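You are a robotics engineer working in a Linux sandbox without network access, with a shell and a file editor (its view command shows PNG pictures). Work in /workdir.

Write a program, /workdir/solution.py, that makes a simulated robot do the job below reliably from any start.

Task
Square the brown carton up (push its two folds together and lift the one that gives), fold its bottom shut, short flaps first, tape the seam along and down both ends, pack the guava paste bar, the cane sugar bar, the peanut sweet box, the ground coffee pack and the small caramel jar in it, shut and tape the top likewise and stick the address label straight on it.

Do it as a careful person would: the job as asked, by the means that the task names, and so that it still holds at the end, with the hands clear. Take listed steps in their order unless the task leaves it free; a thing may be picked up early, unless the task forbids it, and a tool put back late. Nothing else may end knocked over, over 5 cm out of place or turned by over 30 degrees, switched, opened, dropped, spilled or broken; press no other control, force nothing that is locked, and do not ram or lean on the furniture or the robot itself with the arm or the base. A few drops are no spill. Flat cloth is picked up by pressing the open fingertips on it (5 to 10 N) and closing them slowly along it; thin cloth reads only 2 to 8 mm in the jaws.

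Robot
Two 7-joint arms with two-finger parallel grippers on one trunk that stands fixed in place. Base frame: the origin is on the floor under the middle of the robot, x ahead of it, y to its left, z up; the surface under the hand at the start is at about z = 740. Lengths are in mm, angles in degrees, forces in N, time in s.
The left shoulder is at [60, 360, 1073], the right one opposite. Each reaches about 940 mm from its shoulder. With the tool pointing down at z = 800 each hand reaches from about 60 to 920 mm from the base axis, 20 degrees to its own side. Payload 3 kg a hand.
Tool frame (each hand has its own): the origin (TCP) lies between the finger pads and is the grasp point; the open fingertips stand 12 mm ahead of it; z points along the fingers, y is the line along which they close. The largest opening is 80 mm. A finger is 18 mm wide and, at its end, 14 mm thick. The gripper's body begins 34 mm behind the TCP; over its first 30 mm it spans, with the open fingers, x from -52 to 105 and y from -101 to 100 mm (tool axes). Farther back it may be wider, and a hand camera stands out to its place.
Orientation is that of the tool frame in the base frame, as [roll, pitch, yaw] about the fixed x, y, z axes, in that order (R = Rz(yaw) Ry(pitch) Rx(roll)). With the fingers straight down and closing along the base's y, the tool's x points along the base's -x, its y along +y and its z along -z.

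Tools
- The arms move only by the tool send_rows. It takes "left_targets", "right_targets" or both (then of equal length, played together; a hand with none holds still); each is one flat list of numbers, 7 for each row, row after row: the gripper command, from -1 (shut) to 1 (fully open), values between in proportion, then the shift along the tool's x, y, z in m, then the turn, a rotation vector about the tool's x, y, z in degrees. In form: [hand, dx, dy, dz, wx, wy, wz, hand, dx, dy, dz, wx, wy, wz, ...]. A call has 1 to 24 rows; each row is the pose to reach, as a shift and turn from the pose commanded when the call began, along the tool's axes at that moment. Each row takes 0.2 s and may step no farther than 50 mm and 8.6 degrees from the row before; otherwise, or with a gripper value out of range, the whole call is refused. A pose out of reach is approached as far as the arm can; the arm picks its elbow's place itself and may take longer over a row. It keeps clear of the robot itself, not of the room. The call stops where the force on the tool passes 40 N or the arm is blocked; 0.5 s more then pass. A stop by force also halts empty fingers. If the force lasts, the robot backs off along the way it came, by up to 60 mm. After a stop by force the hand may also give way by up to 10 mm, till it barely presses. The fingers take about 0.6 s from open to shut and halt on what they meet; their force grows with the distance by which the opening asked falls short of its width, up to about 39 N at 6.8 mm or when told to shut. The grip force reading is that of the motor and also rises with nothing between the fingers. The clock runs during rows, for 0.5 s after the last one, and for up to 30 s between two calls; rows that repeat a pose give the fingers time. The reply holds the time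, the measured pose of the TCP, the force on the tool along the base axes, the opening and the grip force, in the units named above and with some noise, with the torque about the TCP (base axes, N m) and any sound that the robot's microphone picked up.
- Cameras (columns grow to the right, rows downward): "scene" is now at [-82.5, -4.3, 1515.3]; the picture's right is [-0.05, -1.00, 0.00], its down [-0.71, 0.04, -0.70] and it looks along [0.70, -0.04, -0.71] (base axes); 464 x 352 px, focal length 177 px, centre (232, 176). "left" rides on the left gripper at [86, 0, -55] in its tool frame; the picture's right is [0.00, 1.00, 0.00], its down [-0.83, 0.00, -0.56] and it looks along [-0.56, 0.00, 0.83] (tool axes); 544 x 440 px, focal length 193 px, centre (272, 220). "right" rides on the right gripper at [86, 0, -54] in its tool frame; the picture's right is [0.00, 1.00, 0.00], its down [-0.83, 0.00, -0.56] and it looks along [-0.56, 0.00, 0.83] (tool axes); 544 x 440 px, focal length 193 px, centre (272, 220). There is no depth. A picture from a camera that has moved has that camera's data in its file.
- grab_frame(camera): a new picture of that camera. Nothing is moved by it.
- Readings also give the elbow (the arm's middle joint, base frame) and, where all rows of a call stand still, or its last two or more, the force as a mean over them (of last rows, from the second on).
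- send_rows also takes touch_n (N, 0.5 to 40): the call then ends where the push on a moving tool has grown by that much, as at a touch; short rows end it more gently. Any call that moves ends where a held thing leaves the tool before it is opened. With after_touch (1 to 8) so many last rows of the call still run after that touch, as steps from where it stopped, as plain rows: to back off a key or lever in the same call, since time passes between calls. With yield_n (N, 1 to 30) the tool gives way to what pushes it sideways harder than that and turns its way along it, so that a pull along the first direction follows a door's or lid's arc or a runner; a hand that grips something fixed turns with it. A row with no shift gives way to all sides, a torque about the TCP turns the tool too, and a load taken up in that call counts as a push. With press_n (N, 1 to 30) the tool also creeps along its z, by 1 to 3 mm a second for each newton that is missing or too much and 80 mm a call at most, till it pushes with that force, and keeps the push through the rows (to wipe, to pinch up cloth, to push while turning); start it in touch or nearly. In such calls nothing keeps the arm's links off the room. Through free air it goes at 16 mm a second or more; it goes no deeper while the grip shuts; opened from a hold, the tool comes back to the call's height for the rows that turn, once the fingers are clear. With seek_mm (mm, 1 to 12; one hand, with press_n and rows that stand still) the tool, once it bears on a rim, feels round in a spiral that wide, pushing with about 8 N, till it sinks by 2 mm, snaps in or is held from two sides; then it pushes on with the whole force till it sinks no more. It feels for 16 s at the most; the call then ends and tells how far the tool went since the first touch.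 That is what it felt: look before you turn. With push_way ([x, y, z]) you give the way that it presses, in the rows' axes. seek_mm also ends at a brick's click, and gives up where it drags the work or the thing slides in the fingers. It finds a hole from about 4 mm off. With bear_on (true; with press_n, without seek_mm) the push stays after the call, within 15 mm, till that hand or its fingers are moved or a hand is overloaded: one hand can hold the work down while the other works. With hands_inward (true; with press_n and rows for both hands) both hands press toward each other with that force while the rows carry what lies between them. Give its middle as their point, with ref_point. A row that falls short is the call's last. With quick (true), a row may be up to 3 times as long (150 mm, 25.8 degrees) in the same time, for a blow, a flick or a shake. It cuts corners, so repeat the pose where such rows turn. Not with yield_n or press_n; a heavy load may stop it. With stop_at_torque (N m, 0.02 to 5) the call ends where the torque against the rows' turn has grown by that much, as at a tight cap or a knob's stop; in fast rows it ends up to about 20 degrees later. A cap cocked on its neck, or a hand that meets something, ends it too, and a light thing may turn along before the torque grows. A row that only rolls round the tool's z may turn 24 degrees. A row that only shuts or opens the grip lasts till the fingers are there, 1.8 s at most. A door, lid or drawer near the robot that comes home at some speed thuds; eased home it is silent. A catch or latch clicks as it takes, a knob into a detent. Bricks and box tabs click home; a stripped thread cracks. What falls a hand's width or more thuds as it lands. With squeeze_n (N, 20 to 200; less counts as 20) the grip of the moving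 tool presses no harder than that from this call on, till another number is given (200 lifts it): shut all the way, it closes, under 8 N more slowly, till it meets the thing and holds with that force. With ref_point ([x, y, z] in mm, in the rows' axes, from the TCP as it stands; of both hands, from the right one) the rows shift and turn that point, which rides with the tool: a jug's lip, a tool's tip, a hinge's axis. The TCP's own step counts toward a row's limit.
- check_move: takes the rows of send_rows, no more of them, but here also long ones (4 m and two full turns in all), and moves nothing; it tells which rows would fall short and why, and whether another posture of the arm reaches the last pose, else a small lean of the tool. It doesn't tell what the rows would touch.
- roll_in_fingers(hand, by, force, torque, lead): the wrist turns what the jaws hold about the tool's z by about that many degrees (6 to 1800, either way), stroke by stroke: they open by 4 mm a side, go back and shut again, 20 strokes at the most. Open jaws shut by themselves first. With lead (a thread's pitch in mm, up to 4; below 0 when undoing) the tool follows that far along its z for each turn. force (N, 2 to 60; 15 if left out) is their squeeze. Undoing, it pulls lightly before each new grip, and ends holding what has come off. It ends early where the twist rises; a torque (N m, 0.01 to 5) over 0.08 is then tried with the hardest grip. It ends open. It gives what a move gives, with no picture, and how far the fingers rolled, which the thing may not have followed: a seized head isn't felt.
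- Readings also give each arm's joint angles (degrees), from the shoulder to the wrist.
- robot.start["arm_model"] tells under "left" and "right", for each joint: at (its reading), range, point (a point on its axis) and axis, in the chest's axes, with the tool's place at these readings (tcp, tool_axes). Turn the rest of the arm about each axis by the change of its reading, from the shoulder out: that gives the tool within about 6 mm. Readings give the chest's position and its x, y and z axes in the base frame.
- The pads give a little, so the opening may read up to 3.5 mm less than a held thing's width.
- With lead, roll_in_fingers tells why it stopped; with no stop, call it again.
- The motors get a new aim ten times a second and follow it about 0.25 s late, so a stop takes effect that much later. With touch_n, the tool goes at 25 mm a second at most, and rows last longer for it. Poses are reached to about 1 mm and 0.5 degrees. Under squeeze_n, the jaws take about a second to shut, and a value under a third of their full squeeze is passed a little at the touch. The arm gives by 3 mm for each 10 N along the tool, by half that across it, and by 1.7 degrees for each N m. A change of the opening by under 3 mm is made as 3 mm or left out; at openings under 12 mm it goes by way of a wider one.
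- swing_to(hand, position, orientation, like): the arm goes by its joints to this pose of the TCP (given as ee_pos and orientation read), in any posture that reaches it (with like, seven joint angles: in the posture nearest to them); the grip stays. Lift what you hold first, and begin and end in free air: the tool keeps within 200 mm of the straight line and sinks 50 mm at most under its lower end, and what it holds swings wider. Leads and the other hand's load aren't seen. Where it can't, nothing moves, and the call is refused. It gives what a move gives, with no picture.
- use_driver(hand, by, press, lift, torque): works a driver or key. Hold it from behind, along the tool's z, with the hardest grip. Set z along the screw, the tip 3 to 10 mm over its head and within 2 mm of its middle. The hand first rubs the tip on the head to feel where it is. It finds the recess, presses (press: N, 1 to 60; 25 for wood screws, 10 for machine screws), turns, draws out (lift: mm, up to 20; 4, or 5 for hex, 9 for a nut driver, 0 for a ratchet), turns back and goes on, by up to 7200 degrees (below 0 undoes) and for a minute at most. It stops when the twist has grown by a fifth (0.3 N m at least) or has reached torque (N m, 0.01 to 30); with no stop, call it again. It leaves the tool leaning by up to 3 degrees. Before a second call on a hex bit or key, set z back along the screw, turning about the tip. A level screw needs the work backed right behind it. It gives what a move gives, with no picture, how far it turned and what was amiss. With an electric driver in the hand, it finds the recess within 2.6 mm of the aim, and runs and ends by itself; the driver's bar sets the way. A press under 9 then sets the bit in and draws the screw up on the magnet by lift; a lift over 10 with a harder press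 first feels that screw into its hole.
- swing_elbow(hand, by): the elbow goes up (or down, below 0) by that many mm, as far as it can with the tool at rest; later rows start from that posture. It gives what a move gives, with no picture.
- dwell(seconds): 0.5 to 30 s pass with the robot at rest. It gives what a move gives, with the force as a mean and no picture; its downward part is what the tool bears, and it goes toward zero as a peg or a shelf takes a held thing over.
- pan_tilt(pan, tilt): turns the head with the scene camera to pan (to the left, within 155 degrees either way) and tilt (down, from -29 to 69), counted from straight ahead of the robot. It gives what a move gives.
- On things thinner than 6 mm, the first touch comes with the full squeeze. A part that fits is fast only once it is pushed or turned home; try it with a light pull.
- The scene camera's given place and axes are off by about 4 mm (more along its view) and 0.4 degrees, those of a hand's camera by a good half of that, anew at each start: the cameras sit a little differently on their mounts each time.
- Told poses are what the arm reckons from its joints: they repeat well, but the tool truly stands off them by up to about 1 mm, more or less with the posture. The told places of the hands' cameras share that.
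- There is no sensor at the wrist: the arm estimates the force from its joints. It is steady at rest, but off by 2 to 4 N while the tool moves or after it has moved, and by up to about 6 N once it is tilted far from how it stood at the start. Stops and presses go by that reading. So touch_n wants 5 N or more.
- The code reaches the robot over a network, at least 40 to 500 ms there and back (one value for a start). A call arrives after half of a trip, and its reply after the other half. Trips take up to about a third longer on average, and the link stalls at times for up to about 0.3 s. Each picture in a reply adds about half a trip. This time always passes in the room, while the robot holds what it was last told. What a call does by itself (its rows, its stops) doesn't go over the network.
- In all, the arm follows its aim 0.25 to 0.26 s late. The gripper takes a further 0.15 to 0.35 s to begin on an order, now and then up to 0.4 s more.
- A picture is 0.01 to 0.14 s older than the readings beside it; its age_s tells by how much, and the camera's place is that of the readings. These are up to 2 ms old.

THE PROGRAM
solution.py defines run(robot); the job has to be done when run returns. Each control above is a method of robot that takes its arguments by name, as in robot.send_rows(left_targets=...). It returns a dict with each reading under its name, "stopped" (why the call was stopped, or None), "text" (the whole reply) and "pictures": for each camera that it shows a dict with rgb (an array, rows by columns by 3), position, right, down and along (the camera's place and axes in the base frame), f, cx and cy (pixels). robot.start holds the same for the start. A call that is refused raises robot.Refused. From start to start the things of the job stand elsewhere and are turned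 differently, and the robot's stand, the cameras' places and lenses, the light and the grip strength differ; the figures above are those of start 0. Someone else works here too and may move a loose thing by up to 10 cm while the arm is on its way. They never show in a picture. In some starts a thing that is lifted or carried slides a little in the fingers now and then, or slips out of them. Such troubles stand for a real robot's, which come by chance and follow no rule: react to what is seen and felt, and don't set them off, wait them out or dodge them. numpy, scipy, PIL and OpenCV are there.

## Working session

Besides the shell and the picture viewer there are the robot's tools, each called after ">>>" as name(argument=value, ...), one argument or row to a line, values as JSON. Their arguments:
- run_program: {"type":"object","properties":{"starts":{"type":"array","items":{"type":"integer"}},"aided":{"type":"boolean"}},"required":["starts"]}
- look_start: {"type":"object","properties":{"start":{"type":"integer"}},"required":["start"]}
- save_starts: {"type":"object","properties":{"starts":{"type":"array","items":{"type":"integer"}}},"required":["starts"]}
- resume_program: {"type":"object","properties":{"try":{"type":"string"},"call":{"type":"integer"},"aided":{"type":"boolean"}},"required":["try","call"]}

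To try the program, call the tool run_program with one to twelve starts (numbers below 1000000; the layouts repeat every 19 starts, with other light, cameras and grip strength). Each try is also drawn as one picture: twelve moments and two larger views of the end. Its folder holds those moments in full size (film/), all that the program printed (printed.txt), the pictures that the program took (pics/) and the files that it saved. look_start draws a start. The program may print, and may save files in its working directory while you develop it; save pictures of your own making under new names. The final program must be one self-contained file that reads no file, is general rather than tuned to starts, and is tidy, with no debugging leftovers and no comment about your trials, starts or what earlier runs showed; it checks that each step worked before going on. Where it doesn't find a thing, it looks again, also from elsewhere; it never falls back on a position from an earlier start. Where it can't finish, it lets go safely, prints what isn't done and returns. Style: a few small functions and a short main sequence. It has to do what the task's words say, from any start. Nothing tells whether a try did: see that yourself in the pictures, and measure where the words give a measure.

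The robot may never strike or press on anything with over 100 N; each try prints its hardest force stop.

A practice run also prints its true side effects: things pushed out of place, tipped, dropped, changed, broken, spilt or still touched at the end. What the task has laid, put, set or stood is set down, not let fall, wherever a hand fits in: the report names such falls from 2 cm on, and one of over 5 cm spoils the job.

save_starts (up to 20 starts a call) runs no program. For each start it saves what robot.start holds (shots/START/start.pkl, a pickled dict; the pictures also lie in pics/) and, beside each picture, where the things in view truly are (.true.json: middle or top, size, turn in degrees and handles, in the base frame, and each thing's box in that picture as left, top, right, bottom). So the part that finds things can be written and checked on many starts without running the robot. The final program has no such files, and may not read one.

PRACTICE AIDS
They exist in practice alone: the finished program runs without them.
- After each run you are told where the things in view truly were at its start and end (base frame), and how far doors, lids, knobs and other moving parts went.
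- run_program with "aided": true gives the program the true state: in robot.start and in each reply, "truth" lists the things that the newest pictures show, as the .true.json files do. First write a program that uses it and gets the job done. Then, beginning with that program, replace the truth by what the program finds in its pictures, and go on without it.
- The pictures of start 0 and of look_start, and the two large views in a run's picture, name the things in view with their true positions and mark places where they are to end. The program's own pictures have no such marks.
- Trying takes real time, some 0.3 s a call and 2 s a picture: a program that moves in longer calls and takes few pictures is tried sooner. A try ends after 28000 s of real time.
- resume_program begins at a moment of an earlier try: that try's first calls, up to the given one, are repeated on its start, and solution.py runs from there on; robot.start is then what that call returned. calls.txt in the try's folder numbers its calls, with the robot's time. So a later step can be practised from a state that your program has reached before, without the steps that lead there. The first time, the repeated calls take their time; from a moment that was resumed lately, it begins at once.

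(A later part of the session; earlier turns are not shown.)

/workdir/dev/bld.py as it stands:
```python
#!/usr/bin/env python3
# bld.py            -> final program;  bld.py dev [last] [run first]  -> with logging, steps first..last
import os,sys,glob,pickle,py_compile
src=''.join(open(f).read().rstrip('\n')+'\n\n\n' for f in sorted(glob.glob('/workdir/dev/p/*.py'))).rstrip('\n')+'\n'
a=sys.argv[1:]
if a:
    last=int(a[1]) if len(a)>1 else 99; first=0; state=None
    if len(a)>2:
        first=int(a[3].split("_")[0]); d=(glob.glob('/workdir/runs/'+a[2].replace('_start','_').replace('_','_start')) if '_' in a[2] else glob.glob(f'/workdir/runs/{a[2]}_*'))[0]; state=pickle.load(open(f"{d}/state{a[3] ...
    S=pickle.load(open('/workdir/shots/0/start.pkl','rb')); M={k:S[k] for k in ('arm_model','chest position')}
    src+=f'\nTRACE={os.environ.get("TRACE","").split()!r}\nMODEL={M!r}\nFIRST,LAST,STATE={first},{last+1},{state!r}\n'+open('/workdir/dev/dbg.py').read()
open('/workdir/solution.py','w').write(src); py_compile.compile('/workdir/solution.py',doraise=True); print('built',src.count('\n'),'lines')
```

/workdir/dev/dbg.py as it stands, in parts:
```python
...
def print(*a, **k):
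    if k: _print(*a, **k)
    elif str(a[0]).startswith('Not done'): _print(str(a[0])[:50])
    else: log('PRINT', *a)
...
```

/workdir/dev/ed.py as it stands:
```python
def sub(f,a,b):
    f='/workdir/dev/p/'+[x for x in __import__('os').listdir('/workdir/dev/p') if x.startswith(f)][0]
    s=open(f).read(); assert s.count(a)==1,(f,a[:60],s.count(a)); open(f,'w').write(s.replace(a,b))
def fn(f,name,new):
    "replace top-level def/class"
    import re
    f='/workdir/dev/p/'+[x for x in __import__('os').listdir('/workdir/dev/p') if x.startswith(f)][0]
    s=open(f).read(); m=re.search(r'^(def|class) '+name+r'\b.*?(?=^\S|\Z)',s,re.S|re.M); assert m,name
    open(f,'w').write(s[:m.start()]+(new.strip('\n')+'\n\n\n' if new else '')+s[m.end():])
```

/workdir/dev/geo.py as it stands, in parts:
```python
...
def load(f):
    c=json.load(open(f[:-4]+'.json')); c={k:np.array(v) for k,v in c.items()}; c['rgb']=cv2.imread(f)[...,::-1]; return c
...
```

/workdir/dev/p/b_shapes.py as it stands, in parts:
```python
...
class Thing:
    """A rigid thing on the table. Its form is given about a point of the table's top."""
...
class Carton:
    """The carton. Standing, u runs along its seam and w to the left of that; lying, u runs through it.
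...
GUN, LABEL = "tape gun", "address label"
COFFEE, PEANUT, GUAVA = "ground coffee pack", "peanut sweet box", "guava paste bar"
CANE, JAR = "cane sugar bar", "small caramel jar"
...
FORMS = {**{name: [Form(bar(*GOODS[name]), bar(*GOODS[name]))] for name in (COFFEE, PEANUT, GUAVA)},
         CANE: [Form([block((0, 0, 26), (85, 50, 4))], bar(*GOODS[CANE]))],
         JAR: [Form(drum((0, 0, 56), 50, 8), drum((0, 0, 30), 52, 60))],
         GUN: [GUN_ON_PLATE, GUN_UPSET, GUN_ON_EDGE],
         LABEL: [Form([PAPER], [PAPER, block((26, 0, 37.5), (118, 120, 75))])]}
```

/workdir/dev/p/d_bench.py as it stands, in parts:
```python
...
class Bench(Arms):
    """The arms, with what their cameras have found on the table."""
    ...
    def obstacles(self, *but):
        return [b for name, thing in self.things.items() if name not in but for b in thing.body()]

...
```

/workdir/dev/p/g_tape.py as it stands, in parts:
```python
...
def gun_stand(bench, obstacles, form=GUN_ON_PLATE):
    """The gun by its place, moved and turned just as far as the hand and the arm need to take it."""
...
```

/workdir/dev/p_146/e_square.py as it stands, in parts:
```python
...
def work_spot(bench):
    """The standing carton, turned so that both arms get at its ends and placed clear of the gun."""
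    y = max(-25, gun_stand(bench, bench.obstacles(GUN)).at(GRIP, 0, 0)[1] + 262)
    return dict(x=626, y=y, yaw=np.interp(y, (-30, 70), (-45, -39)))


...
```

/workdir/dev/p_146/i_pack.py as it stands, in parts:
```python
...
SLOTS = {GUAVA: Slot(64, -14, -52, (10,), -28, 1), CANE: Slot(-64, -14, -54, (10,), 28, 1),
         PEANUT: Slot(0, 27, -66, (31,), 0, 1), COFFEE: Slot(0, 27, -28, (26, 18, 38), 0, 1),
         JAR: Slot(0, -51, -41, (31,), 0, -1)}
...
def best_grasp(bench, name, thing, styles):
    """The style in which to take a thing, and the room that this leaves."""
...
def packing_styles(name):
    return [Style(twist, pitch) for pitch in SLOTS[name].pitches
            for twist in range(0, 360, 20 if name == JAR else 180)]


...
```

```bash
cd /workdir/dev; cat p/f_flaps.py p/g_tape.py
```

```text
# ---------------------------------------------------------------- the flaps

def on_flap(carton, hand, kind, angle, lean=0.0, radius=66.0, face=1):
    """Fingertips on the outer (1) or inner (-1) face of the long or short flap on that hand's side."""
    if kind == "long":
        out, hinge = SIDES[hand] * carton.w, carton.at(0, 0, 0) + SIDES[hand] * carton.across
    else:
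        out, hinge = -SIDES[hand] * carton.u, carton.at(-SIDES[hand] * END, 0, -CARD)
    (c, s), R = cs(angle), down(out, -lean)
    normal = face * (c * out + s * Z)
    return hinge + radius * (c * Z - s * out) + (2 + 9 * abs(normal @ R[:, 0])) * normal - 12 * R[:, 2], R, 50


def spread(bench, kind):
    """Bend a pair of upright flaps outward so far that they stay there."""
    carton = bench.carton
    skew = 0.1 * (kind == "long")  # the left hand's camera needs more room

    def inside(angle):
        lean = np.interp(angle, (-40, 0), (0, 12))
        return {hand: on_flap(carton, hand, kind, angle * (1 + skew * side), lean, face=-1)
                for hand, side in SIDES.items()}

    first = 10 + np.clip(max((carton.left, carton.right) if kind == "long" else (carton.near, carton.far)), 2, 12)
    for hand, (p, R, _) in inside(first).items():
        bench.swing(hand, p + vec(0, 60 * SIDES[hand], 130), R)
    bench.move(**in_turn(above_by(inside(first), 70), *map(inside, steps(first, -102, 6))))
    clear = {hand: (p + vec(-40, 0, 125),) for hand, (p, _, _) in inside(-40).items()}
    bench.move(**in_turn(*map(inside, (-80, -60, -40)), clear))


def fold_short_flaps(bench):
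    """Fold both short flaps in together, past shut, since they spring back half of the way."""
    carton = bench.carton

    def outside(angle):
        lean = np.interp(angle, (0, 60, 105, 135), (0, 12, 15, 2))
        radius = np.interp(angle, (-60, 0, 90, 135), (79, 68, 58, 50))
        return {hand: on_flap(carton, hand, "short", angle, lean, radius) for hand in SIDES}

    first = min(carton.near, carton.far, 0) - 14
    reach = END + 26 + FLAP * cs(first + 104)[0]
    for hand, (p, R, _) in outside(first).items():
        beside = vec(*carton.at(-SIDES[hand] * reach, 0, 0)[:2], p[2])
        bench.swing(hand, beside + 125 * Z, R)
        bench.move(**{hand: (beside, R, 50)})
    bench.move(**in_turn(*map(outside, steps(first, 105, 5))))
    bench.move(**in_turn(*map(outside, steps(109, 127, 4))), touch_n=12)
    bench.move(**in_turn(*map(outside, range(105, 40, -10)), above_by(outside(45), 60)))
    bench.move(left=(carton.at(-120, 100, 170),), right=(carton.at(120, -150, 170),))


def fold_long_flaps(bench):
    """Hold the short flaps flat with the left fingertips and fold the long flaps over them."""
    carton = bench.carton

    def outside(hand, angle):
        lean, radius = np.interp(angle, (-60, 0, 60), (10, 25, 38)), np.interp(angle, (-60, -20, 10, 60), (66, 74, 74, 52))
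        return on_flap(carton, hand, "long", angle, lean, radius)

    def fold(hand):
        beside = carton.at(0, 190 * SIDES[hand], 20)
        bench.move(**{hand: [(beside + 110 * Z, *outside(hand, -70)[1:]), (beside,)]})
        for first, last in ((-70, 16), (22, 52), (58, 93)):
            require(np.linalg.norm(bench.force(hand)) < 20, "a long flap jams")
            bench.move(**{**bench.aim, hand: [outside(hand, angle) for angle in steps(first, last, 5)]})

    bench.swing("left", carton.at(0, 100, 170), down(carton.w, -8))
    bench.swing("right", carton.at(0, -190, 170), outside("right", -70)[1])
    bench.move(left=[(carton.at(0, 64, 130), None, 80), (carton.at(0, 64, 65),)])
    bench.move(left=(carton.at(0, 64, 5),), step=8)
    fold("right")
    bench.move(left=[(carton.at(0, 64, 70),), (carton.at(0, 100, 130),)])
    fold("left")
    bench.move(**{hand: [*(outside(hand, angle) for angle in range(80, 10, -10)),
                         (carton.at(-30, 130 * side, 170), down(side * carton.w))] for hand, side in SIDES.items()})


def spread_long_flaps(bench):
    spread(bench, "long")
    carton = bench.measure_carton(left=-50, right=-50)
    require(max(carton.left, carton.right) < -30, "the long flaps do not stay spread")


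def spread_short_flaps(bench):
    spread(bench, "short")
    carton = bench.measure_carton(near=-50, far=-50)
    require(max(carton.near, carton.far) < -30, "the short flaps do not stay spread")


def shut_short_flaps(bench):
    if bench.carton.stance == "upright":
        bench.measure_carton()
    fold_short_flaps(bench)
    carton = bench.measure_carton(near=64, far=64)
    require(min(carton.near, carton.far) > 40, "the short flaps do not stay in")


def shut_long_flaps(bench):
    fold_long_flaps(bench)
    carton = bench.measure_carton(near=75, far=75, left=45, right=45)
    require(min(carton.left, carton.right) > 25, "the long flaps do not stay in")


# ---------------------------------------------------------------- the tape

GRIP, NOSE = 50.0, 233.0
GUN_TO_TOOL = down(X, 26)


def span(point):
    """The level distance from the right shoulder."""
    return np.linalg.norm((point - SHOULDERS["right"])[:2])


def gun_grasp(gun):
    """So pitched that the handle's end rests against the hand and the gun cannot swivel."""
    return gun.at(GRIP, 0, 29), turn(Z, gun.yaw) @ GUN_TO_TOOL, 40


def gun_stand(bench, obstacles, form=GUN_ON_PLATE):
    """The gun by its place, moved and turned just as far as the hand and the arm need to take it."""
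    gun = bench.gun_place or bench.things[GUN]
    options = [replace(gun, x=gun.x + dx, y=gun.y + dy, yaw=gun.yaw - turned, form=form)
               for dx, dy, turned in product((0, 40, -40), (0, *range(10, 60, 5), *range(-120, 121, 20)), (0, 12))]

    def clearance(option):
        return min(bench.grasp_room("right", gun_grasp(option), obstacles),
                   gap(np.vstack([skin(b, 30) for b in option.body()]), obstacles) + 12)

    return roomiest(sorted(options, key=gun.distance), clearance, 12)


def hold_gun(bench, grasp, leeway=4):
    bench.take("right", bench.approach("right", GUN, grasp), 22, leeway)
    bench.gun_place = bench.gun_place or bench.things[GUN]


def shift_gun(bench, goal):
    """Take the gun's handle from above in any way that there is room for, and bring the gun to a goal."""
    def grasp(gun, roll, along, twist, pitch):
        height = gun.form.coloured[0].middle[2] + 16 - (pitch + abs(roll)) / 3
        return gun.at(along, 0, height), down(heading(gun.yaw + twist), pitch, roll), 40 + abs(roll) / 2

    def clearance(style):
        return min(bench.grasp_room("right", way, bench.around(GUN)) for way in (grasp(gun, *style), grasp(goal, 0, *style[1:])))

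    gun = bench.things[GUN]
    grips = (GRIP, 20, -20) if gun.form is GUN_ON_PLATE else (38, 10)
    styles = list(product((0, 15, -15, 28, -28), grips, (0, 180), (0, 20, -15, 35)))
    style = roomiest(styles, clearance, 9)
    if arm_room("right", grasp(gun, *style), bench.carton.blocks()) < 2:
        aside = work_spot(bench)
        shift_carton(bench, aside["x"], aside["y"] + 110, aside["yaw"])
        bench.measure_carton()
        style = roomiest(styles, clearance, 9)
    hold_gun(bench, lambda gun: grasp(gun, *style), 4 + abs(style[0]) / 2)
    p, R, _ = grasp(goal, 0, *style[1:])
    if style[0] or goal.distance(bench.things[GUN]) > 70 or cs(goal.yaw - bench.things[GUN].yaw)[0] < 0.9:
        bench.shift("right", 110 * Z, step=12)
        bench.carry("right", p + 110 * Z, R)
        bench.lower("right", p)
    else:
        bench.move(right=(p + Z, R), step=8, swivel=2)
    bench.grip("right", 40)
    bench.shift("right", 150 * Z)
    bench.things[GUN] = goal


def turn_gun_over(bench):
    """Lift the upset gun by its handle's end until it hangs, and lay it down on its other side."""
    def grasp(gun, twist, pitch):
        return gun.at(-40, 0, 24), down(heading(gun.yaw + twist), pitch), 40

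    def clearance(style):
        return bench.grasp_room("right", grasp(bench.things[GUN], *style), bench.around(GUN))

    styles = list(product((0, 180), (0, 20, -10)))
    if max(map(clearance, styles)) < 2:
        shift_gun(bench, gun_stand(bench, bench.around(GUN), GUN_UPSET))
    twist, pitch = roomiest(styles, clearance, 6)
    hold_gun(bench, lambda gun: grasp(gun, twist, pitch))
    p, ahead, stand = bench.aim["right"][0], heading(bench.things[GUN].yaw), gun_stand(bench, bench.around(GUN))
    bench.move(right=[(p + 200 * (1 - c) * ahead + 300 * s * Z,) for c, s in map(cs, range(10, 81, 10))], step=20)
    camera = -heading(stand.yaw + twist)
    bench.carry("right", stand.at(110, 0, 340), down(camera))
    bench.move(right=[(stand.at(280 - 320 * s, 0, 287 * c + 29 * s + 2), down(camera, -48 * c * cs(twist)[0]))
                      for c, s in map(cs, range(0, 91, 6))], step=15, swivel=4)
    bench.grip("right", 40)
    bench.shift("right", 150 * Z)


def draw_gun_near(bench, by):
    """Draw the gun toward the robot with the fingertips on its roll."""
    body, R = bench.things[GUN].body(), down(X, 8)
    points, p = np.vstack([skin(b, 30) for b in body]), body[1].middle + (-25, 0, 52)
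    shift = roomiest([vec(-by, y, 0) for y in (0, 40, -40, 80, -80)],
                     lambda option: gap(points + option, bench.around(GUN)), 10)
    bench.swing("right", *lifted((p, R)))
    bench.move(right=[(p + 30 * Z, R, 0), (p,)], step=15)
    bench.press("right", 15, -Z)
    bench.rub("right", shift, 15, -Z, step=10)
    bench.shift("right", 150 * Z)


def tip_gun_back(bench):
    """Push the roll of the gun that stands on its edge until it tips onto its plate."""
    gun = bench.things[GUN]
    way = gun.at(130, -65, 100), down(heading(gun.yaw - 90)), 0
    high, hover, *_ = grasp_ways(way)
    bench.swing("right", *high, bench.linkage["right"].posture(grasp_ways(way))[0])
    bench.move(right=[(*hover, 0), way], step=20)
    bench.move(right=(gun.at(130, 45, 100),), step=5)
    bench.shift("right", 150 * Z)


def find_gun(bench):
    bench.find(GUN)
    if bench.things[GUN].form is GUN_ON_EDGE:
        tip_gun_back(bench)
        bench.find(GUN)
    roll, handle = (span(bench.things[GUN].at(along, 0, 0)) for along in (130, 0))
    if handle > 800 and roll < min(handle + 60, 880):
        draw_gun_near(bench, handle - 750)
        bench.find(GUN)
    if bench.things[GUN].form is GUN_UPSET:
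        turn_gun_over(bench)
        bench.find(GUN)
    require(bench.things[GUN].form is GUN_ON_PLATE, "the gun does not lie on its plate")
    return bench.things[GUN]


def lay_out_for_taping(bench):
    """See that gun and carton lie where both arms can work."""
    gun, stand = find_gun(bench), gun_stand(bench, bench.obstacles(GUN))
    if gun.distance(stand) > 80 or bench.grasp_room("right", gun_grasp(gun), bench.around(GUN)) < 7:
        shift_gun(bench, gun_stand(bench, bench.around(GUN)))
    carton, spot = bench.carton, work_spot(bench)
    if (np.hypot(carton.x - spot["x"], (carton.y - spot["y"]) / 2) > 18 or abs(carton.yaw - spot["yaw"]) > 5
            or span(carton.at(END + 196, 0, 0)) > 853):
        shift_carton(bench, **spot)
        bench.measure_carton()


def take_gun(bench):
    hold_gun(bench, gun_grasp)
    bench.shift("right", 30 * Z, step=8)
    bench.move(right=lifted(bench.aim["right"], 930))


def put_gun_down(bench, gun):
    p, R, _ = gun_grasp(gun)
    bench.move(right=[(vec(*p[:2], bench.carton.at(0, 0, 70)[2]), R), (p + 40 * Z,)])
    bench.lower("right", p - Z)
    require(bench.pose("right")[0][2] < p[2] + 12, "the gun does not get down to the table")
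    bench.grip("right", 40)
    bench.shift("right", 230 * Z)
    bench.things[GUN] = gun


def hold_down(bench, u, w, R, height):
    """Keep the long flaps, and the carton with them, down with the left fingertips."""
    carton = bench.carton
    bench.move(left=[(carton.at(u, 150, height + 45), R, 80), (carton.at(u, w, height + 45),), (carton.at(u, w, height),)])
    bench.move(left=(carton.at(u, w, 20),), step=8)
    bench.press("left", 28, -Z, rows=10, bear_on=True)


def release(bench):
    bench.shift("left", 36 * Z, step=6)
    bench.move(left=(bench.carton.at(-70, 170, 120),))


class Roller:
    """Leads the gun's roller to places (u, z, slant). At slant 0 the gun points down, at 90 back along the seam."""

    def __init__(self, bench):
        self.bench, self.carton, self.offset = bench, bench.carton, vec(NOSE - GRIP, -31, 0)

    def way(self, u, z, slant):
        c, s = cs(slant)
        gun = frame(-self.carton.w, -s * self.carton.u - c * Z)
        return self.carton.at(u, 0, z) - gun @ self.offset, gun @ GUN_TO_TOOL, 0

    def place(self):
        p, R = self.bench.pose("right")
        return p + R @ GUN_TO_TOOL.T @ self.offset - self.carton.at(0, 0, 0)

    def go(self, *places, step=6, **options):
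        return self.bench.move(right=[self.way(*place) for place in places], step=step, **options)

    def feel_wall(self, *place):
        require(self.go(place, step=4, touch_n=5), "the roller finds no wall")
        return self.place() @ self.carton.u

    def feel_top(self):
        """Set the roller down on the top, which tells how much farther than thought it stands from the hand."""
        self.bench.press("right", 10, -Z, rows=7)
        farther = self.place()[2] - 15.5
        self.offset[0] += farther
        return farther

    def along_top(self, u):
        self.bench.rub("right", (self.way(u, 0, -4)[0] - self.bench.aim["right"][0]) * (1, 1, 0), 10, -Z, step=7)
        require(self.bench.width("right") < 25, "the roller has caught")


def tape_far_end(bench, roller):
    """Roll up the far wall and hop onto the top. Gives where the roller meets that wall."""
    carton = bench.carton
    low = max(-46, TABLE + 64 - RIMS[carton.stance])
    p, R, _ = roller.way(175, low, 60)
    bench.move(right=(vec(780, carton.y - 260, 1085), roller.way(0, 0, 0)[1]))
    bench.swing("right", vec(*p[:2], 1050), R, [5 + carton.yaw, 62, 55, 70, 35, 45, -35])
    hold_down(bench, -70, 0, down(-carton.u, -10), 75)
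    roller.go((175, low, 60), (168, low, 60), step=20)
    bench.sounds.clear()
    for depth in (5.5, 8):
        wall = roller.feel_wall(114, low, 60)
        roller.go(*[(wall - depth, low, 60)] * 2, (wall - depth, -18, 65), (wall - depth, 1, 68))
        if "rip" in bench.sounds:
            break
        roller.go((wall + 12, 1, 68), (wall + 12, low, 60))
    require("rip" in bench.sounds, "the tape has not taken hold")
    roller.go((wall + 2, 2, 68), (wall + 1, 15, 50), (wall - 7, 26, 25), step=12)
    bench.elbow("right", 1110)
    roller.go((wall - 15, 26, 10), step=12)
    bench.elbow("right", 1110)
    roller.go((54 + 0.4 * wall, 26, -4), (54 + 0.4 * wall, 22, -4), step=12)
    return wall - cs(60)[1] * roller.feel_top()


def tape_seam(bench, roller, wall):
    """Roll along the seam. Half way, the left hand gives way and holds the carton at its side instead."""
    carton = bench.carton
    roller.along_top(25)
    release(bench)
    hold_down(bench, -30, 68, down(carton.w, -47), 35)
    roller.along_top(wall + 19)


def tape_near_end(bench, roller, wall):
    """Hop round the edge, roll down the near wall and tip the blade into the tape."""
    carton = bench.carton
    roller.go((wall + 15, 19, -4), (wall - 1, 17, -35), (wall - 9, 6, -58), (wall - 9, -3, -80), step=12)
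    roller.go(*[(wall + 9, -3, -80)] * 3, (wall + 9, -41, -80), step=4)
    bench.sounds.clear()
    roller.go((wall + 5, -41, -55), (wall + 4, -41, -43))
    for depth in range(7, 24, 4):
        if "snap" not in bench.sounds:
            roller.go((wall + depth, -41, -43))
    roller.go((wall - 15, -41, -55))
    bench.move(right=[roller.way(wall - 20, 50, -70), (carton.at(-130, -130, 100), turn(Z, carton.yaw) @ GUN_TO_TOOL)])
    release(bench)


def taped(views, carton, u, z):
    """The share of these places along the seam that some view shows in a deeper colour than the card beside them."""
    points = np.array([[carton.at(*place) for place in np.broadcast(u, w, z)] for w in (-10, 10, -48, 48)])
    depths = [view.sample(view.tints[..., 0] + view.tints[..., 1], points) for view in views]
    return np.any([depth[:2].min(0) > depth[2:].max(0) + 0.1 for depth in depths], axis=0).mean()


def check_tape(bench):
    """Look from all four sides, since the tape's gloss hides it from some."""
    carton = bench.measure_carton(near=90, far=90, left=90, right=90)
    views = [bench.view(hand) for hand in SIDES]
    for hand, side in SIDES.items():
        bench.swing(hand, carton.at(-side * 130, 0, 100), down(-side * carton.u, -5))
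        views.append(bench.view(hand))
        require(taped(views[-1:], carton, -side * (END + 2), steps(-14, -34, 2)) > 0.8, "an end is not taped")
    require(taped(views, carton, steps(-108, 108, 6), 3) > 0.94, "the seam is not taped")


def tape_shut(bench):
    lay_out_for_taping(bench)
    bench.swing("left", bench.carton.at(-70, 150, 170), down(-bench.carton.u, -10))
    take_gun(bench)
    roller = Roller(bench)
    wall = tape_far_end(bench, roller) - 2 * END - 27
    tape_seam(bench, roller, wall)
    tape_near_end(bench, roller, wall)
    stand = gun_stand(bench, bench.around(GUN))
    try:
        put_gun_down(bench, stand)
    except Failed:
        let_go(bench)
        attempt(bench, "put the gun down", partial(return_gun, goal=stand))
    check_tape(bench)


def return_gun(bench, goal=None):
    """Bring the gun back to its place if it has strayed or fallen."""
    gun, goal = find_gun(bench), goal or bench.gun_place
    if bench.fallen or max(np.linalg.norm(goal.at(along, 0, 0) - gun.at(along, 0, 0)) for along in (0, 130)) > 30:
        shift_gun(bench, goal)
```

```bash
cd /workdir/dev; cat p/h_flip.py p/j_label.py; nproc; cat ver.py | head -60
```

```text
# ---------------------------------------------------------------- turning the carton over

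def round_corners(x, y, z, yaw, apart):
    """Both hands' open fingers round two opposite upright edges of the carton."""
    def way(side):
        out = -side * heading(yaw - 45)
        return vec(x, y, z) + side * turn(Z, yaw) @ vec(-120, 88.5, 0) + (apart - 16) * out, down(out), 50 + 12 * (apart > 10)
    return {hand: way(side) for hand, side in SIDES.items()}


def on_end_walls(x, y, z, roll_, apart):
    """Both hands' fingertips on the end walls of the carton, which lies along y and is rolled about it."""
    c, s = cs(np.interp(roll_, (0, 180), (8, -8)))

    def way(out):
        R = turn(Y, roll_) @ frame(-c * out - s * Z, s * out - c * Z)
        return vec(x, y, z) + (123.6 + 9 * abs(s) + apart) * out - 12 * R[:, 2], R, 80
    return {hand: way(side * Y) for hand, side in SIDES.items()}


def carry_between(bench, hold, places, squeeze):
    """Close in on the carton with both hands, take it through the places and let go."""
    bench.move(**hold(*places[0], 18))
    bench.move(**hold(*places[0], 5), step=8)
    bench.move(**hold(*places[0], -squeeze), step=2.5)
    for start, end in zip(places, places[1:]):
        bench.move(**in_turn(*(hold(*place, -squeeze) for place in np.linspace(start, end, 7)[1:])), step=20, swivel=6)
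    bench.move(**hold(*places[-1], 18), step=6)
    bench.move(**hold(*places[-1][:2], 1030, places[-1][3], 18))


def shift_carton(bench, x, y, yaw):
    """Slide the carton, its upper flaps folded in, along the table."""
    carton, z = bench.carton, RIMS[bench.carton.stance] - 10
    for hand, (p, R, _) in round_corners(carton.x, carton.y, 1030, carton.yaw, 18).items():
        bench.swing(hand, p, R)
    bench.move(**round_corners(carton.x, carton.y, z + 73, carton.yaw, 18))
    carry_between(bench, round_corners, [(carton.x, carton.y, z, carton.yaw), (x, y, z, yaw)], 1)
    bench.carton = replace(carton, x=x, y=y, yaw=yaw)


def turn_over(bench):
    carton = bench.carton

    def clearance(spot):
        hands = [*on_end_walls(*spot, 848, 0, 25).values(), *on_end_walls(*spot, 821, 180, 18).values()]
        footprint = block((*spot, TABLE + 10), (2 * SIDE, 2 * END + 30, 20))
        return min(room(hands, bench.obstacles()), gap(skin(footprint), bench.obstacles()))

    x, y = roomiest([(x, y) for y in nearest_first(carton.y, -130, 130, 10) for x in (630, 612)], clearance, 5)
    shift_carton(bench, x, y, -90)
    bench.move(**on_end_walls(x, y, 1020, 0, 25))
    carry_between(bench, on_end_walls, [(x, y, z, roll_) for z, roll_ in (
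        (848, 0), (950, 0), (950, 90), (950, 180), (840, 180), (821, 180))], 6)
    bench.carton = Carton(x, y, -90, "upright")
    bench.measure_carton()


def move_to_work_spot(bench):
    """Lead the open carton by its right long flap."""
    carton, goal = bench.carton, replace(bench.carton, **work_spot(bench))

    def pinch(share, height):
        there = replace(carton, **{name: np.interp(share, (0, 1), (getattr(carton, name), getattr(goal, name)))
                                   for name in ("x", "y", "yaw")})
        return there.at(0, -SIDE, height), down(there.u)

    bench.park("left")
    bench.swing("right", *pinch(0, 190))
    bench.move(right=[(*pinch(0, 135), 40), pinch(0, 65)])
    bench.grip("right", 0)
    bench.move(right=[pinch(share, 67) for share in np.linspace(0, 1, 9)], step=12)
    bench.grip("right", 40)
    bench.move(right=pinch(1, 190))
    bench.carton = goal
    carton = bench.measure_carton()
    require(np.hypot(carton.x - goal.x, carton.y - goal.y) < 15, "the carton has not come along")


# ---------------------------------------------------------------- the label

BESIDE_SEAM = -42.0


def along_label(way, slope, aside):
    """Pointing along a level direction and down by slope, one finger above the other, the wrist swung aside."""
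    c, s = cs(slope)
    return frame(c * way - s * Z, np.cross(Z, way)) @ turn(Y, aside)


def take_label(bench):
    """Pinch the end that overhangs the feeder and peel the label off. Gives how far the wrist is aside."""
    bench.park("left")
    bench.find(LABEL)
    label = bench.things[LABEL]
    aside = np.interp(label.yaw - bearing(label.at(0, 0, 0) - SHOULDERS["right"]), (-10, 46), (48, 16))
    p, R, opening = bench.approach("right", LABEL, lambda label: (
        label.at(-49, 0, 86), along_label(heading(label.yaw), 40, aside), 30), [-25, 20, 0, 115, 80, 55, -14])
    back = -37 * heading(bench.things[LABEL].yaw)
    bench.move(right=[(p + back + 60 * Z, R), (p + back,)])
    bench.move(right=(p,), step=8)
    bench.move(right=[(p + 9 * Z, R, 0)] * 6)
    bench.shift("right", 18 * Z, step=6)
    bench.move(right=[(p + 0.2 * back + 77 * Z,), (p + back + 140 * Z,)], step=9)
    bench.shift("right", 100 * Z)
    return aside


def lay_label(bench, aside):
    """Touch down the label's free end and lay it about that end.

    The jaws then open wide, which takes the finger that it sticks to down to the carton and peels it off.
    """
    carton = bench.carton
    R = along_label(carton.u, 55, aside)

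    def held(u, z):
        return carton.at(u, BESIDE_SEAM, z), R

    bench.swing("right", vec(640, -300, 1080), down(-Y))
    bench.swing("right", *held(4, 200), [-5, 17, 38, 120, -100, 22, -120])
    bench.move(right=held(4, 109), step=10)
    bench.move(right=[held(7, 99), held(-21, 79), held(-36, 55), held(-39, 43)], step=5)
    bench.move(right=[(*held(0.37 * opening - 39, 43), opening) for opening in range(14, 71, 4)])
    bench.move(right=[held(-48, 43), held(-70, 55)], step=2.5)
    bench.move(right=held(-123, 148), step=10)


def label_on_top(bench):
    """The label as the right hand sees it lying on the carton, or None."""
    x, y, z = bench.carton.at(0, BESIDE_SEAM, 2)
    guess = Thing(x, y, bench.carton.yaw, Form([PAPER._replace(middle=(z - TABLE) * Z)]))
    label, share = fit_thing(bench.view("right"), LABEL, guess)
    return label if share > 0.85 else None


def place_label(bench):
    aside = take_label(bench)
    for _ in range(3):
        lay_label(bench, aside)
        if label_on_top(bench):
            return
        bench.grip("right", 0)  # its glue keeps it on the lower finger
    raise Failed("the label is not on the carton")


def press_label_on(bench):
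    """Dab it all over, since rubbing would drag the carton along."""
    carton = bench.carton
    R = down(-carton.u)
    bench.swing("right", carton.at(48, BESIDE_SEAM, 140), R)
    for opening, first in ((10, 47), (44, -47)):
        for u in np.linspace(first, -first, 6):
            bench.move(right=[(carton.at(u, BESIDE_SEAM, 24), R, opening)] * 2)
            bench.press("right", 8, -Z, rows=7)
            bench.shift("right", 12 * Z)
    bench.shift("right", 120 * Z)
    label = label_on_top(bench)
    require(label and abs(label.yaw - carton.yaw) < 6, "the label does not lie straight on the carton")


2
#!/usr/bin/env python3
"ver.py RUN [first last] -> /tmp/v.png: per start bottom ends, contents, top ends, label"
import sys,glob,json,cv2,numpy as np
rows=[]; ds=sorted(glob.glob(f'/workdir/runs/{sys.argv[1]}_start*'))
if len(sys.argv)>2: ds=ds[int(sys.argv[2]):int(sys.argv[3])]
for d in ds:
    fs=sorted((f for f in glob.glob(d+'/pics/*.png') if 'scene' not in f),key=lambda f:int(f.split('/')[-1].split('_')[0]))
    C=[json.load(open(f[:-4]+'.json')) for f in fs]
    def last(test,before=None):
        k=[i for i,(f,c) in enumerate(zip(fs,C)) if test(f,np.array(c['position']),np.array(c['along'])) and (before is None or i<before)]
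        return k[-1] if k else None
    def end(h,z): return last(lambda f,p,a: h in f and abs(p[2]-z)<9 and abs(a[0])>.25 and abs(a[1])>.25 and a[0]*a[1]<0 and (a[0]>0)==(h=='left') and abs(p[1])<260)
    b=[end('left',1074),end('right',1074)]; t=[end('left',990),end('right',990)]
    hov=last(lambda f,p,a:'left' in f and p[2]<1005 and p[1]>90,t[0])
    lab=last(lambda f,p,a:'right' in f and 1015<p[2]<1060 and abs(p[1])<200)
    ims=[]
    for k,crop in zip(b+[None if hov is None else hov+1]+t+[lab],((40,300,110,430),)*2+((60,290,130,413),)+((40,300,110,430),)*2+((20,280,110,430),)):
        im=np.zeros((220,270,3),np.uint8) if k is None or k>=len(fs) else cv2.resize(cv2.imread(fs[k])[crop[0]:crop[1],crop[2]:crop[3]],(270,220),interpolation=cv2.INTER_AREA)
        ims.append(im)
    r=np.hstack(ims); cv2.putText(r,d.split('start')[1],(4,18),0,.6,(255,255,255),2); rows.append(r)
cv2.imwrite('/tmp/v.png',np.vstack(rows))
```

```bash
cd /workdir/dev; cp -r p p_147; python - <<'E'
from ed import sub
sub('i_',"for twist in (0, 15, -15, 30, -30) for pitch in (26, 10, 38) for half in (0, 180)]","for twist in (0, 15, -15, 30, -30, 38, -38) for pitch in (26, 10, 38, 46) for half in (0, 180)]")
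sub('a_',"self.low[3] = 30 ","self.low[3] = 44 ")
E
cat ld.py; time python t59.py
```

```text
import sys,json,glob,time
for f in sorted(glob.glob('/workdir/dev/p/*.py')): exec(open(f).read())
np.set_printoptions(precision=2,suppress=True,linewidth=200)
def pic(f):
    c=json.load(open(f[:-4]+'.json')); c={k:np.array(v) for k,v in c.items()}; c['rgb']=cv2.imread(f)[...,::-1]; return c
def V(run,n): return View(pic(glob.glob(f'/workdir/runs/{run}_*/pics/{n:03d}_*.png')[0]))
def g(a,lo,hi): return cv2.cvtColor(np.uint8(np.clip((a-lo)/(hi-lo),0,1)*255),cv2.COLOR_GRAY2BGR)
Style(twist=38, pitch=46, roll=10, by_its_end=False) 1.5256054176498905
[919. 267. 770.]
(array([-5.25, 77.8 , 20.56, 51.84, 36.84, 20.22, 88.29]), np.float64(7.844174852713579)) 699.0876512541332
(array([-6.38, 75.07, 21.07, 56.02, 38.39, 19.15, 86.44]), np.float64(12.019337898042906)) 692.1731053249703
(array([  -9.4 ,   74.48,   18.44,   53.66,  -15.08,   16.86, -189.09]), np.float64(9.656999924183182)) 699.1796322289119
(array([  -6.15,   81.37,   19.76,   34.16,  -17.21,   40.7 , -188.74]), np.float64(-9.835835931877739)) 718.4992410024206
(697, np.float64(6.6), Style(twist=38, pitch=46, roll=10, by_its_end=True)) 12
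(699, np.float64(6.6), Style(twist=38, pitch=46, roll=10, by_its_end=False)) 10
(700, np.float64(6.5), Style(twist=38, pitch=38, roll=10, by_its_end=True)) 8
(703, np.float64(6.5), Style(twist=38, pitch=38, roll=10, by_its_end=False)) 6
(705, np.float64(6.6), Style(twist=30, pitch=46, roll=10, by_its_end=True)) 6
(706, np.float64(1.6), Style(twist=0, pitch=10, roll=26, by_its_end=True)) 5
(707, np.float64(6.5), Style(twist=30, pitch=38, roll=10, by_its_end=True)) 4
(707, np.float64(6.6), Style(twist=30, pitch=46, roll=10, by_its_end=False)) 5
(707, np.float64(15.2), Style(twist=38, pitch=46, roll=0, by_its_end=True)) 4
(709, np.float64(1.6), Style(twist=0, pitch=10, roll=26, by_its_end=False)) 3
(709, np.float64(6.5), Style(twist=30, pitch=38, roll=10, by_its_end=False)) 2
(709, np.float64(15.2), Style(twist=38, pitch=46, roll=0, by_its_end=False)) 3
(711, np.float64(6.7), Style(twist=38, pitch=26, roll=10, by_its_end=True)) -1
(713, np.float64(15.0), Style(twist=38, pitch=38, roll=0, by_its_end=True)) -2
real	0m32.054s
user	0m31.967s
sys	0m0.070s
```

```bash
cd /workdir/dev; ls *.json; head -c 700 lay.json; echo; sed -n 1,30p vis.py; ls /workdir/shots/0 /workdir/shots/0/pics
```

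```text
lay.json
{"0": {"flat": [710.0, -10.0, 0.0], "guava": [575.0, 258.0, -54.0], "cane": [755.0, 309.0, -83.0], "peanut": [847.0, 295.0, 52.0], "coffee": [794.0, 488.0, 75.0], "jar": [665.0, 386.0, -84.0], "label": [695.0, -485.0, 0.0], "gun": [631.0, -337.0, 2.0]}, "1": {"flat": [685.6384046693228, -41.83058025925882, 6.0], "guava": [700.0, 299.0, 13.0], "cane": [581.0, 307.0, 30.0], "peanut": [703.0, 540.0, 98.0], "coffee": [857.0, 242.0, 94.0], "jar": [581.0, 513.0, -90.0], "label": [728.0, -510.0, -15.0], "gun": [708.0, -313.0, -5.0]}, "2": {"flat": [710.0, -110.0, 0.0], "guava": [610.0, 180.0, -88.0], "cane": [729.0, 157.0, 79.0], "peanut": [841.0, 340.0, -168.0], "coffee": [698.0, 369.0, -10.0], "j
from ld import *
import re,os
from multiprocessing import Pool
LAY=json.load(open('lay.json'))
KEY={COFFEE:'coffee',PEANUT:'peanut',GUAVA:'guava',CANE:'cane',JAR:'jar',GUN:'gun',LABEL:'label'}
def cases():
    out=[];seen=set()
    for d in sorted(glob.glob('/workdir/runs/1*_start*'),reverse=True):
        s=int(d.split('start')[1])
        if s in seen or not os.path.exists(d+'/pics/006_left.png') or not os.path.exists(d+'/pics/005_right.png') or not os.path.exists(d+'/pics/003_left.png'): continue
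        if abs(json.load(open(d+'/pics/006_left.json'))['position'][2]-1155)>8: continue
        seen.add(s); out+= [(s,d+'/pics/006_left.png'),(s,d+'/pics/005_right.png')]
    if 'shots' in sys.argv:
        for d in glob.glob('/workdir/shots/*'):
            out+=[(int(d.split('/')[-1]),d+'/pics/000_left.png')]
    return out
def one(c):
    s,f=c; v=View(pic(f)); L=LAY[str(s%19)]; hidden=Carton(*L['flat'],'lying',2).blocks()+(Thing(*L['gun'],FORMS[GUN][0]).body()+Thing(*L['label'],FORMS[LABEL][0]).body() if 'left' in f else []); res=[]
    for n in (GOODS if 'left' in f else (GUN,LABEL)):
        t=L[KEY[n]]; tt=Thing(*t,FORMS[n][0])
        px=v.project(np.vstack([corners(b) for b in tt.blocks()]))
        if px.min()<0 or px[:,0].max()>543 or px[:,1].max()>v.tints.shape[0]: continue
        th=spot(v,n,hidden)
        if th: hidden=hidden+th.body()
        _,share=fit_thing(v,n,tt)
        res.append((s,f.split('/')[2],KEY[n],round(share,2),None if th is None else round(th.distance(tt),1)))
    return res
if __name__=='__main__':
    R=sum(Pool(2).map(one,cases()),[])
    for k in KEY.values():
/workdir/shots/0:
pics
start.pkl

/workdir/shots/0/pics:
000_left.json
000_left.png
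000_left.true.json
000_right.json
000_right.png
000_right.true.json
000_scene.json
000_scene.png
000_scene.true.json
```

```bash
cd /workdir/dev; cat > t60.py <<'E'
from ld import *
import pickle
from multiprocessing import Pool
LAY=json.load(open('lay.json'))
KEY={COFFEE:'coffee',PEANUT:'peanut',GUAVA:'guava',CANE:'cane',JAR:'jar',GUN:'gun',LABEL:'label'}
S=pickle.load(open('/workdir/shots/0/start.pkl','rb'))
class Rb: start=S
def one(k):
    out=[]
    for low in (30,44):
        B=Bench(Rb()); L=LAY[str(k)]
        for l in B.linkage.values(): l.low[3]=low
        B.things={n:Thing(*L[KEY[n]],FORMS[n][0]) for n in KEY}
        g=gun_stand(B,B.obstacles(GUN)); r=[('gun',round(g.x-B.things[GUN].x),round(g.y-B.things[GUN].y))]
        B.carton=Carton(**work_spot(B),stance='upright',near=-50,far=-50,left=-50,right=-50)
        for n in SLOTS:
            st,c=best_grasp(B,n,B.things[n],packing_styles(n)); r.append((KEY[n],st.twist,st.pitch,bool(c>=1))); del B.things[n]
        out.append(r)
    return k,[(a,b) for a,b in zip(*out) if a!=b]
for r in Pool(2).map(one,range(19)): print(r)
E
time python t60.py
```

```text
(0, [])
(1, [(('coffee', 180, 26, True), ('coffee', 180, 26, False))])
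(2, [(('jar', 200, 31, True), ('jar', 140, 31, True))])
(3, [])
(4, [])
(5, [])
(6, [(('cane', 180, 10, True), ('cane', 180, 10, False)), (('peanut', 0, 31, True), ('peanut', 180, 31, True)), (('coffee', 180, 26, True), ('coffee', 180, 38, True)), (('jar', 0, 31, True), ('jar', 20, 31, True))])
(7, [])
(8, [])
(9, [])
(10, [])
(11, [])
(12, [])
(13, [])
(14, [])
(15, [(('cane', 0, 10, True), ('cane', 0, 10, False))])
(16, [(('peanut', 180, 31, True), ('peanut', 180, 31, False)), (('jar', 140, 31, True), ('jar', 160, 31, True))])
(17, [(('jar', 40, 31, True), ('jar', 60, 31, True))])
(18, [])
real	0m42.702s
user	1m17.584s
sys	0m0.883s
```

```bash
cd /workdir/dev; ./bld.py dev 14 134_141 14
```

```text
resume 134_start141 call 275
built 1739 lines
```

```bash
cd /workdir/dev; sed -i 's/for low in (30,44)/for low in (30,37)/' t60.py; python t60.py | grep -v '\[\])'; python - <<'E'
from ed import sub
sub('a_',"self.low[3] = 44 ","self.low[3] = 37 ")
E
python t59.py | head -3; ./bld.py dev 14 134_141 14
```

```text
(1, [(('coffee', 180, 26, True), ('coffee', 180, 26, False))])
(6, [(('coffee', 180, 26, True), ('coffee', 180, 38, True))])
(15, [(('cane', 0, 10, True), ('cane', 0, 10, False))])
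Style(twist=38, pitch=46, roll=10, by_its_end=False) 2.951440600714266
[919. 267. 770.]
(array([-5.25, 77.8 , 20.56, 51.84, 36.84, 20.22, 88.29]), np.float64(14.844174852713579)) 699.0876512541332
resume 134_start141 call 275
built 1739 lines
```

>>> resume_program(
  try="134_start141",
  call=275,
  aided=true,
)

```text
start 141: the program ran to its end; ended at 730 s after 72 calls; force stops 1, the hardest at 40 N; side effects: none; picture: runs/148_start141/film.png
truly, at the start (base frame, mm): brown carton middle [682.0, 75.0, 742.0], turned -75.0 degrees; guava paste bar middle [616.0, 301.0, 756.0], turned -99.0 degrees; brown carton inside top [639.0, 63.0, 828.0], turned -75.0 degrees; cane sugar bar middle [697.0, 403.0, 754.0], turned 104.0 degrees; peanut sweet box middle [918.0, 271.0, 757.0], turned 93.0 degrees; ground coffee pack middle [830.0, 305.0, 759.0], turned -80.0 degrees; small caramel jar middle [715.0, 301.0, 770.0], turned -162.0 degrees; address label middle [880.0, -528.0, 815.0], turned -54.0 degrees; brown carton back bottom flap middle [636.0, -114.0, 752.0], turned to 0.0 degrees (shut 90.0, open 0.0); brown carton front bottom flap middle [592.0, 50.0, 742.0], turned to 0.0 degrees (shut 90.0, open 0.0); brown carton back wall middle [727.0, -89.0, 752.0], turned to 178.0 degrees (shut 90.0, open 0.0); brown carton left bottom flap middle [586.0, 85.0, 749.0], turned to 0.0 degrees (shut 90.0, open 0.0); brown carton left wall middle [673.0, 109.0, 749.0], turned to 2.0 degrees (shut 90.0, open 0.0)
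truly, at the end (base frame, mm): brown carton middle [568.0, -88.0, 792.0], turned 140.0 degrees; guava paste bar middle [673.0, -86.0, 763.0], turned -133.0 degrees; brown carton inside top [624.0, -21.0, 748.0], turned 140.0 degrees; cane sugar bar middle [560.0, 15.0, 761.0], turned -132.0 degrees; peanut sweet box middle [643.0, -1.0, 761.0], turned -131.0 degrees; ground coffee pack middle [830.0, 305.0, 759.0], turned -80.0 degrees; small caramel jar middle [715.0, 301.0, 770.0], turned -162.0 degrees; address label middle [880.0, -528.0, 815.0], turned -54.0 degrees; brown carton back top flap middle [700.0, 74.0, 868.0], turned to -54.5 degrees (shut 90.0, open 0.0); brown carton front top flap middle [549.0, -110.0, 874.0], turned to -44.0 degrees (shut 90.0, open 0.0); brown carton left top flap middle [742.0, -119.0, 867.0], turned to -49.6 degrees (shut 90.0, open 0.0); brown carton back wall middle [678.0, 47.0, 792.0], turned to 91.2 degrees (shut 90.0, open 0.0); brown carton right top flap middle [504.0, 79.0, 867.0], turned to -50.3 degrees (shut 90.0, open 0.0); brown carton left wall middle [716.0, -98.0, 792.0], turned to 88.8 degrees (shut 90.0, open 0.0); brown carton right wall middle [530.0, 58.0, 792.0], turned to 88.8 degrees (shut 90.0, open 0.0); brown carton back bottom flap middle [650.0, 14.0, 742.0], turned to 90.0 degrees (shut 90.0, open 0.0)
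truly, parts that move: brown carton back bottom flap turns from 90 (shut) to 0 (open) degrees: 0 at the start, -90 to 90.4 on the way, 90 at the end; brown carton front bottom flap turns from 90 (shut) to 0 (open) degrees: 0 at the start, -110 to 90.3 on the way, 90.1 at the end; brown carton back wall turns from 90 (shut) to 0 (open) degrees: 178 at the start, 45 to 178 on the way, 91.2 at the end; brown carton left bottom flap turns from 90 (shut) to 0 (open) degrees: 0 at the start, 0 to 124.2 on the way, 89.8 at the end; brown carton left wall turns from 90 (shut) to 0 (open) degrees: 2 at the start, 2 to 135 on the way, 88.8 at the end; brown carton left top flap turns from 90 (shut) to 0 (open) degrees: 0 at the start, -100.1 to 0.1 on the way, -49.6 at the end; brown carton front top flap turns from 90 (shut) to 0 (open) degrees: 0 at the start, -89.2 to 1.6 on the way, -44 at the end; brown carton back top flap turns from 90 (shut) to 0 (open) degrees: 0 at the start, -110.1 to 2.5 on the way, -54.5 at the end
```

```bash
cd /workdir/dev; grep -v '^ ' /workdir/runs/148_start141/printed.txt | cut -c1-200 | head -40; cat sm.sh
```

```text
#!/bin/bash
# sm.sh RUN : failure summary of a sweep
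for d in /workdir/runs/$1_start*; do echo "== $(basename $d) last: $(grep '^STEP' $d/log.txt | tail -1) | $(head -c 200 $d/printed.txt | tr '\n' ' ')"; grep "^FAIL" $d/log.txt | sed -E 's/\(the readings[^@]*//; s/>move>.*//; s/>go>.*//; s/Failed //; s/stopped in row//; s/the force on the tool passed its limit at//' | cut -c1-170 | uniq -c; done
```

```bash
cd /workdir/dev; ./sm.sh 148; head -c 1500 /workdir/runs/148_start141/log.txt; echo; grep -n -i "force" /workdir/runs/148_start141/calls.txt | head
```

```text
== 148_start141 last: STEP 14 pack the peanut sweet box n=304 t=628 | 
      1 FAIL 14 pack the peanut sweet box a pose was out of reach @ pack>bring_into_the_open>lift_goods>take
STEP 14 pack the peanut sweet box n=275 t=556
  276 t558 measure_carton>swing l[600 198 1190] F[0 0 0] w59.6 q[12 -3 -3 107 23 73 -86]
  277 t559 measure_carton>swing r[600 -242 1190] F[0 -1 1] w50.1 q[0 -4 5 108 23 75 -91]
FIT 278 card 0.98 upright 626 -23 -40.4 c92 flaps [-51 -48 -54 -46] | true in [624 -21 748] yaw 140.0 bw [678 47 792] btf=-54 ftf=-44 ltf=-50 lw=89 rtf=-50
  280 t562 lookouts>swing l[620 330 1099] F[-1 -1 -1] w59.6 q[8 1 -5 113 0 66 3]
FIT 281 peanut s 0.95 912 269 -79 | err -6.5 -2.0 7.9 tilt 0
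  283 t592 approach>swing l[859 330 963] F[2 0 3] w59.6 q[-13 43 16 81 32 37 105]
  284 t594 approach>approach l[860 330 873] F[0 0 0] w72.7
FIT 285 peanut s 0.98 920 267 -87 | err 1.8 -4.0 0.4 tilt 0
FELT room peanut 2
  286 t596 lift_goods>take l[905 288 801] F[1 -1 1] w72.7
  287 t599 lift_goods>take l[914 271 776] F[-1 -1 0] w72.7 left hand out of reach, approached as far as the arm can: row 8 (row 8: the arm is stretched; short by 5.0 mm and 0.0 degrees)
FAIL 14 pack the peanut sweet box Failed a pose was out of reach @ pack>bring_into_the_open>lift_goods>take>move><genexpr>>play>require
    bbf=90 btf=-54 ftf=-44 lbf=90 ltf=-50 lw=89 rtf=-50
PRINT Trouble at 'pack the peanut sweet box': a pose was out of reach
  291 t601 let_go>grip r[600 -242 1190] F[0 -1 1] w50.1
  292 t603 let_go r[600 -242 1230] F[-1 0 0] w50.1
  293 t604 let_go>withdraw r[561 -251 1229] F[0 0 1] w50.1
  294 t606 let_go>withdraw r[620 -330 1230] F[-1 -1 1] w50.1
  295 t609 park>swing r[6
```

```bash
cd /workdir/dev; sed -n 18,90p /workdir/runs/148_start141/log.txt | cut -c1-200
```

```text
  293 t604 let_go>withdraw r[561 -251 1229] F[0 0 1] w50.1
  294 t606 let_go>withdraw r[620 -330 1230] F[-1 -1 1] w50.1
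  295 t609 park>swing r[620 -330 1100] F[0 -1 1] w50.1 q[0 1 3 113 0 66 3]
  296 t610 let_go>grip l[914 271 776] F[1 -1 1] w72.7
  297 t612 let_go l[915 271 816] F[-1 1 0] w72.7
  298 t616 let_go>withdraw l[914 271 1079] F[1 0 3] w72.7
  299 t620 let_go>withdraw l[620 329 1080] F[1 0 2] w72.7
  300 t623 park>swing l[620 329 1100] F[0 -1 1] w72.7 q[-3 1 6 113 0 66 3]
  301 t626 measure_carton>swing l[600 197 1190] F[0 0 1] w72.7 q[1 -3 9 107 23 74 -86]
  302 t628 measure_carton>swing r[600 -243 1190] F[2 -1 1] w50.1 q[2 -4 2 108 23 75 -91]
FIT 303 card 0.98 upright 626 -23 -40.8 c92 flaps [-51 -48 -54 -46] | true in [624 -21 748] yaw 140.0 bw [678 47 792] bbf=90 btf=-54 ftf=-44 lbf=90 ltf=-50 lw=89 rbf=90 rtf=-50
STEP 14 pack the peanut sweet box n=304 t=628
  305 t632 measure_carton>swing l[600 197 1190] F[-1 0 1] w72.7 q[1 -3 9 107 23 74 -86]
  306 t632 measure_carton>swing r[600 -243 1190] F[2 -1 1] w50.1 q[2 -4 2 108 23 75 -91]
FIT 307 card 0.98 upright 626 -23 -40.8 c92 flaps [-50 -48 -54 -46] | true in [624 -21 748] yaw 140.0 bw [678 47 792] bbf=90 btf=-54 ftf=-44 lbf=90 ltf=-50 lw=89 rbf=90 rtf=-50
  309 t636 lookouts>swing l[620 330 1099] F[0 0 0] w72.7 q[-3 1 6 113 0 66 3]
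FIT 310 peanut s 0.96 913 269 -82 | err -5.0 -1.2 4.5 tilt 0
  312 t667 approach>swing l[852 351 963] F[0 0 1] w72.7 q[1 40 -4 83 50 39 99]
  313 t668 approach>approach l[853 352 872] F[0 -1 3] w72.7
FIT 314 peanut s 0.97 920 267 -87 | err 2.0 -3.2 -0.2 tilt 0
FELT room peanut 2
  315 t670 lift_goods>take l[902 312 802] F[1 0 0] w72.7
  316 t672 lift_goods>take l[918 294 772] F[3 2 4] w72.5
  317 t675 take>grip l[919 294 770] F[1 1 1] w44.9
  318 t676 bring_into_the_open>lift_goods l[918 293 810] F[0 -1 0] w44.9
  319 t678 pack>bring_into_the_open l[919 294 859] F[1 0 0] w44.9
  320 t680 bring_into_the_open>carry l[801 294 959] F[1 -1 -1] w44.9
  321 t680 carry>swing l[801 294 959] F[1 -1 -1] w44.9 q[4 32 -2 97 54 35 92]
  322 t682 swing>withdraw l[760 297 1081] F[1 0 0] w44.9
  323 t684 swing>withdraw l[620 330 1079] F[1 -1 -2] w44.9
  324 t686 carry>swing l[622 307 1088] F[1 0 0] w44.9 q[6 -3 -5 123 24 52 49]
  325 t688 carry>swing l[620 330 1100] F[0 -2 0] w44.9 q[7 1 -4 113 0 66 3]
  326 t692 carry>swing l[780 433 980] F[2 0 -1] w44.9 q[16 40 -19 80 -29 66 -75]
  327 t694 bring_into_the_open>carry l[780 433 860] F[1 2 -1] w44.9
  328 t694 bring_into_the_open>set_down l[780 433 829] F[0 3 -1] w44.9
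  329 t698 set_down>lower l[780 433 770] F[0 0 0] w44.9
  330 t699 set_down>grip l[780 433 770] F[0 0 0] w55.0
  331 t701 bring_into_the_open>set_down l[779 433 970] F[0 1 0] w55.0
  332 t704 lookouts>swing l[619 330 1101] F[1 -1 1] w55.0 q[6 1 -3 113 0 66 3]
FIT 333 peanut s 0.95 784 476 -93 | err 1.5 -2.2 1.4 tilt 0
  334 t707 approach>swing l[780 409 971] F[1 -2 2] w55.0 q[10 37 -9 82 -29 64 -77]
  335 t708 approach>approach l[782 409 881] F[0 0 1] w65.0
FIT 336 peanut s 0.98 785 478 -93 | err 3.0 -0.5 1.0 tilt 0
FELT room peanut 56
  337 t710 lift_goods>take l[784 457 805] F[0 0 1] w65.0
  338 t712 lift_goods>take l[784 477 769] F[1 0 1] w65.0
  339 t714 take>grip l[784 477 769] F[2 0 1] w44.7
  340 t716 pack>lift_goods l[785 478 810] F[2 0 -2] w44.7
  341 t717 pack l[784 478 959] F[2 2 0] w44.7
  342 t719 pack>swing l[640 257 1001] F[2 0 -2] w44.7 q[30 17 -12 108 -28 68 -59]
  343 t721 pack l[643 -2 989] F[1 1 -1] w44.7
  344 t723 pack>set_down l[644 -3 838] F[0 1 -2] w44.7
  345 t726 set_down>lower l[643 -2 777] F[0 1 1] w44.7
  346 t728 set_down>grip l[643 -2 777] F[0 1 2] w54.7
  347 t730 pack>set_down l[643 -2 976] F[1 1 -1] w54.7
```

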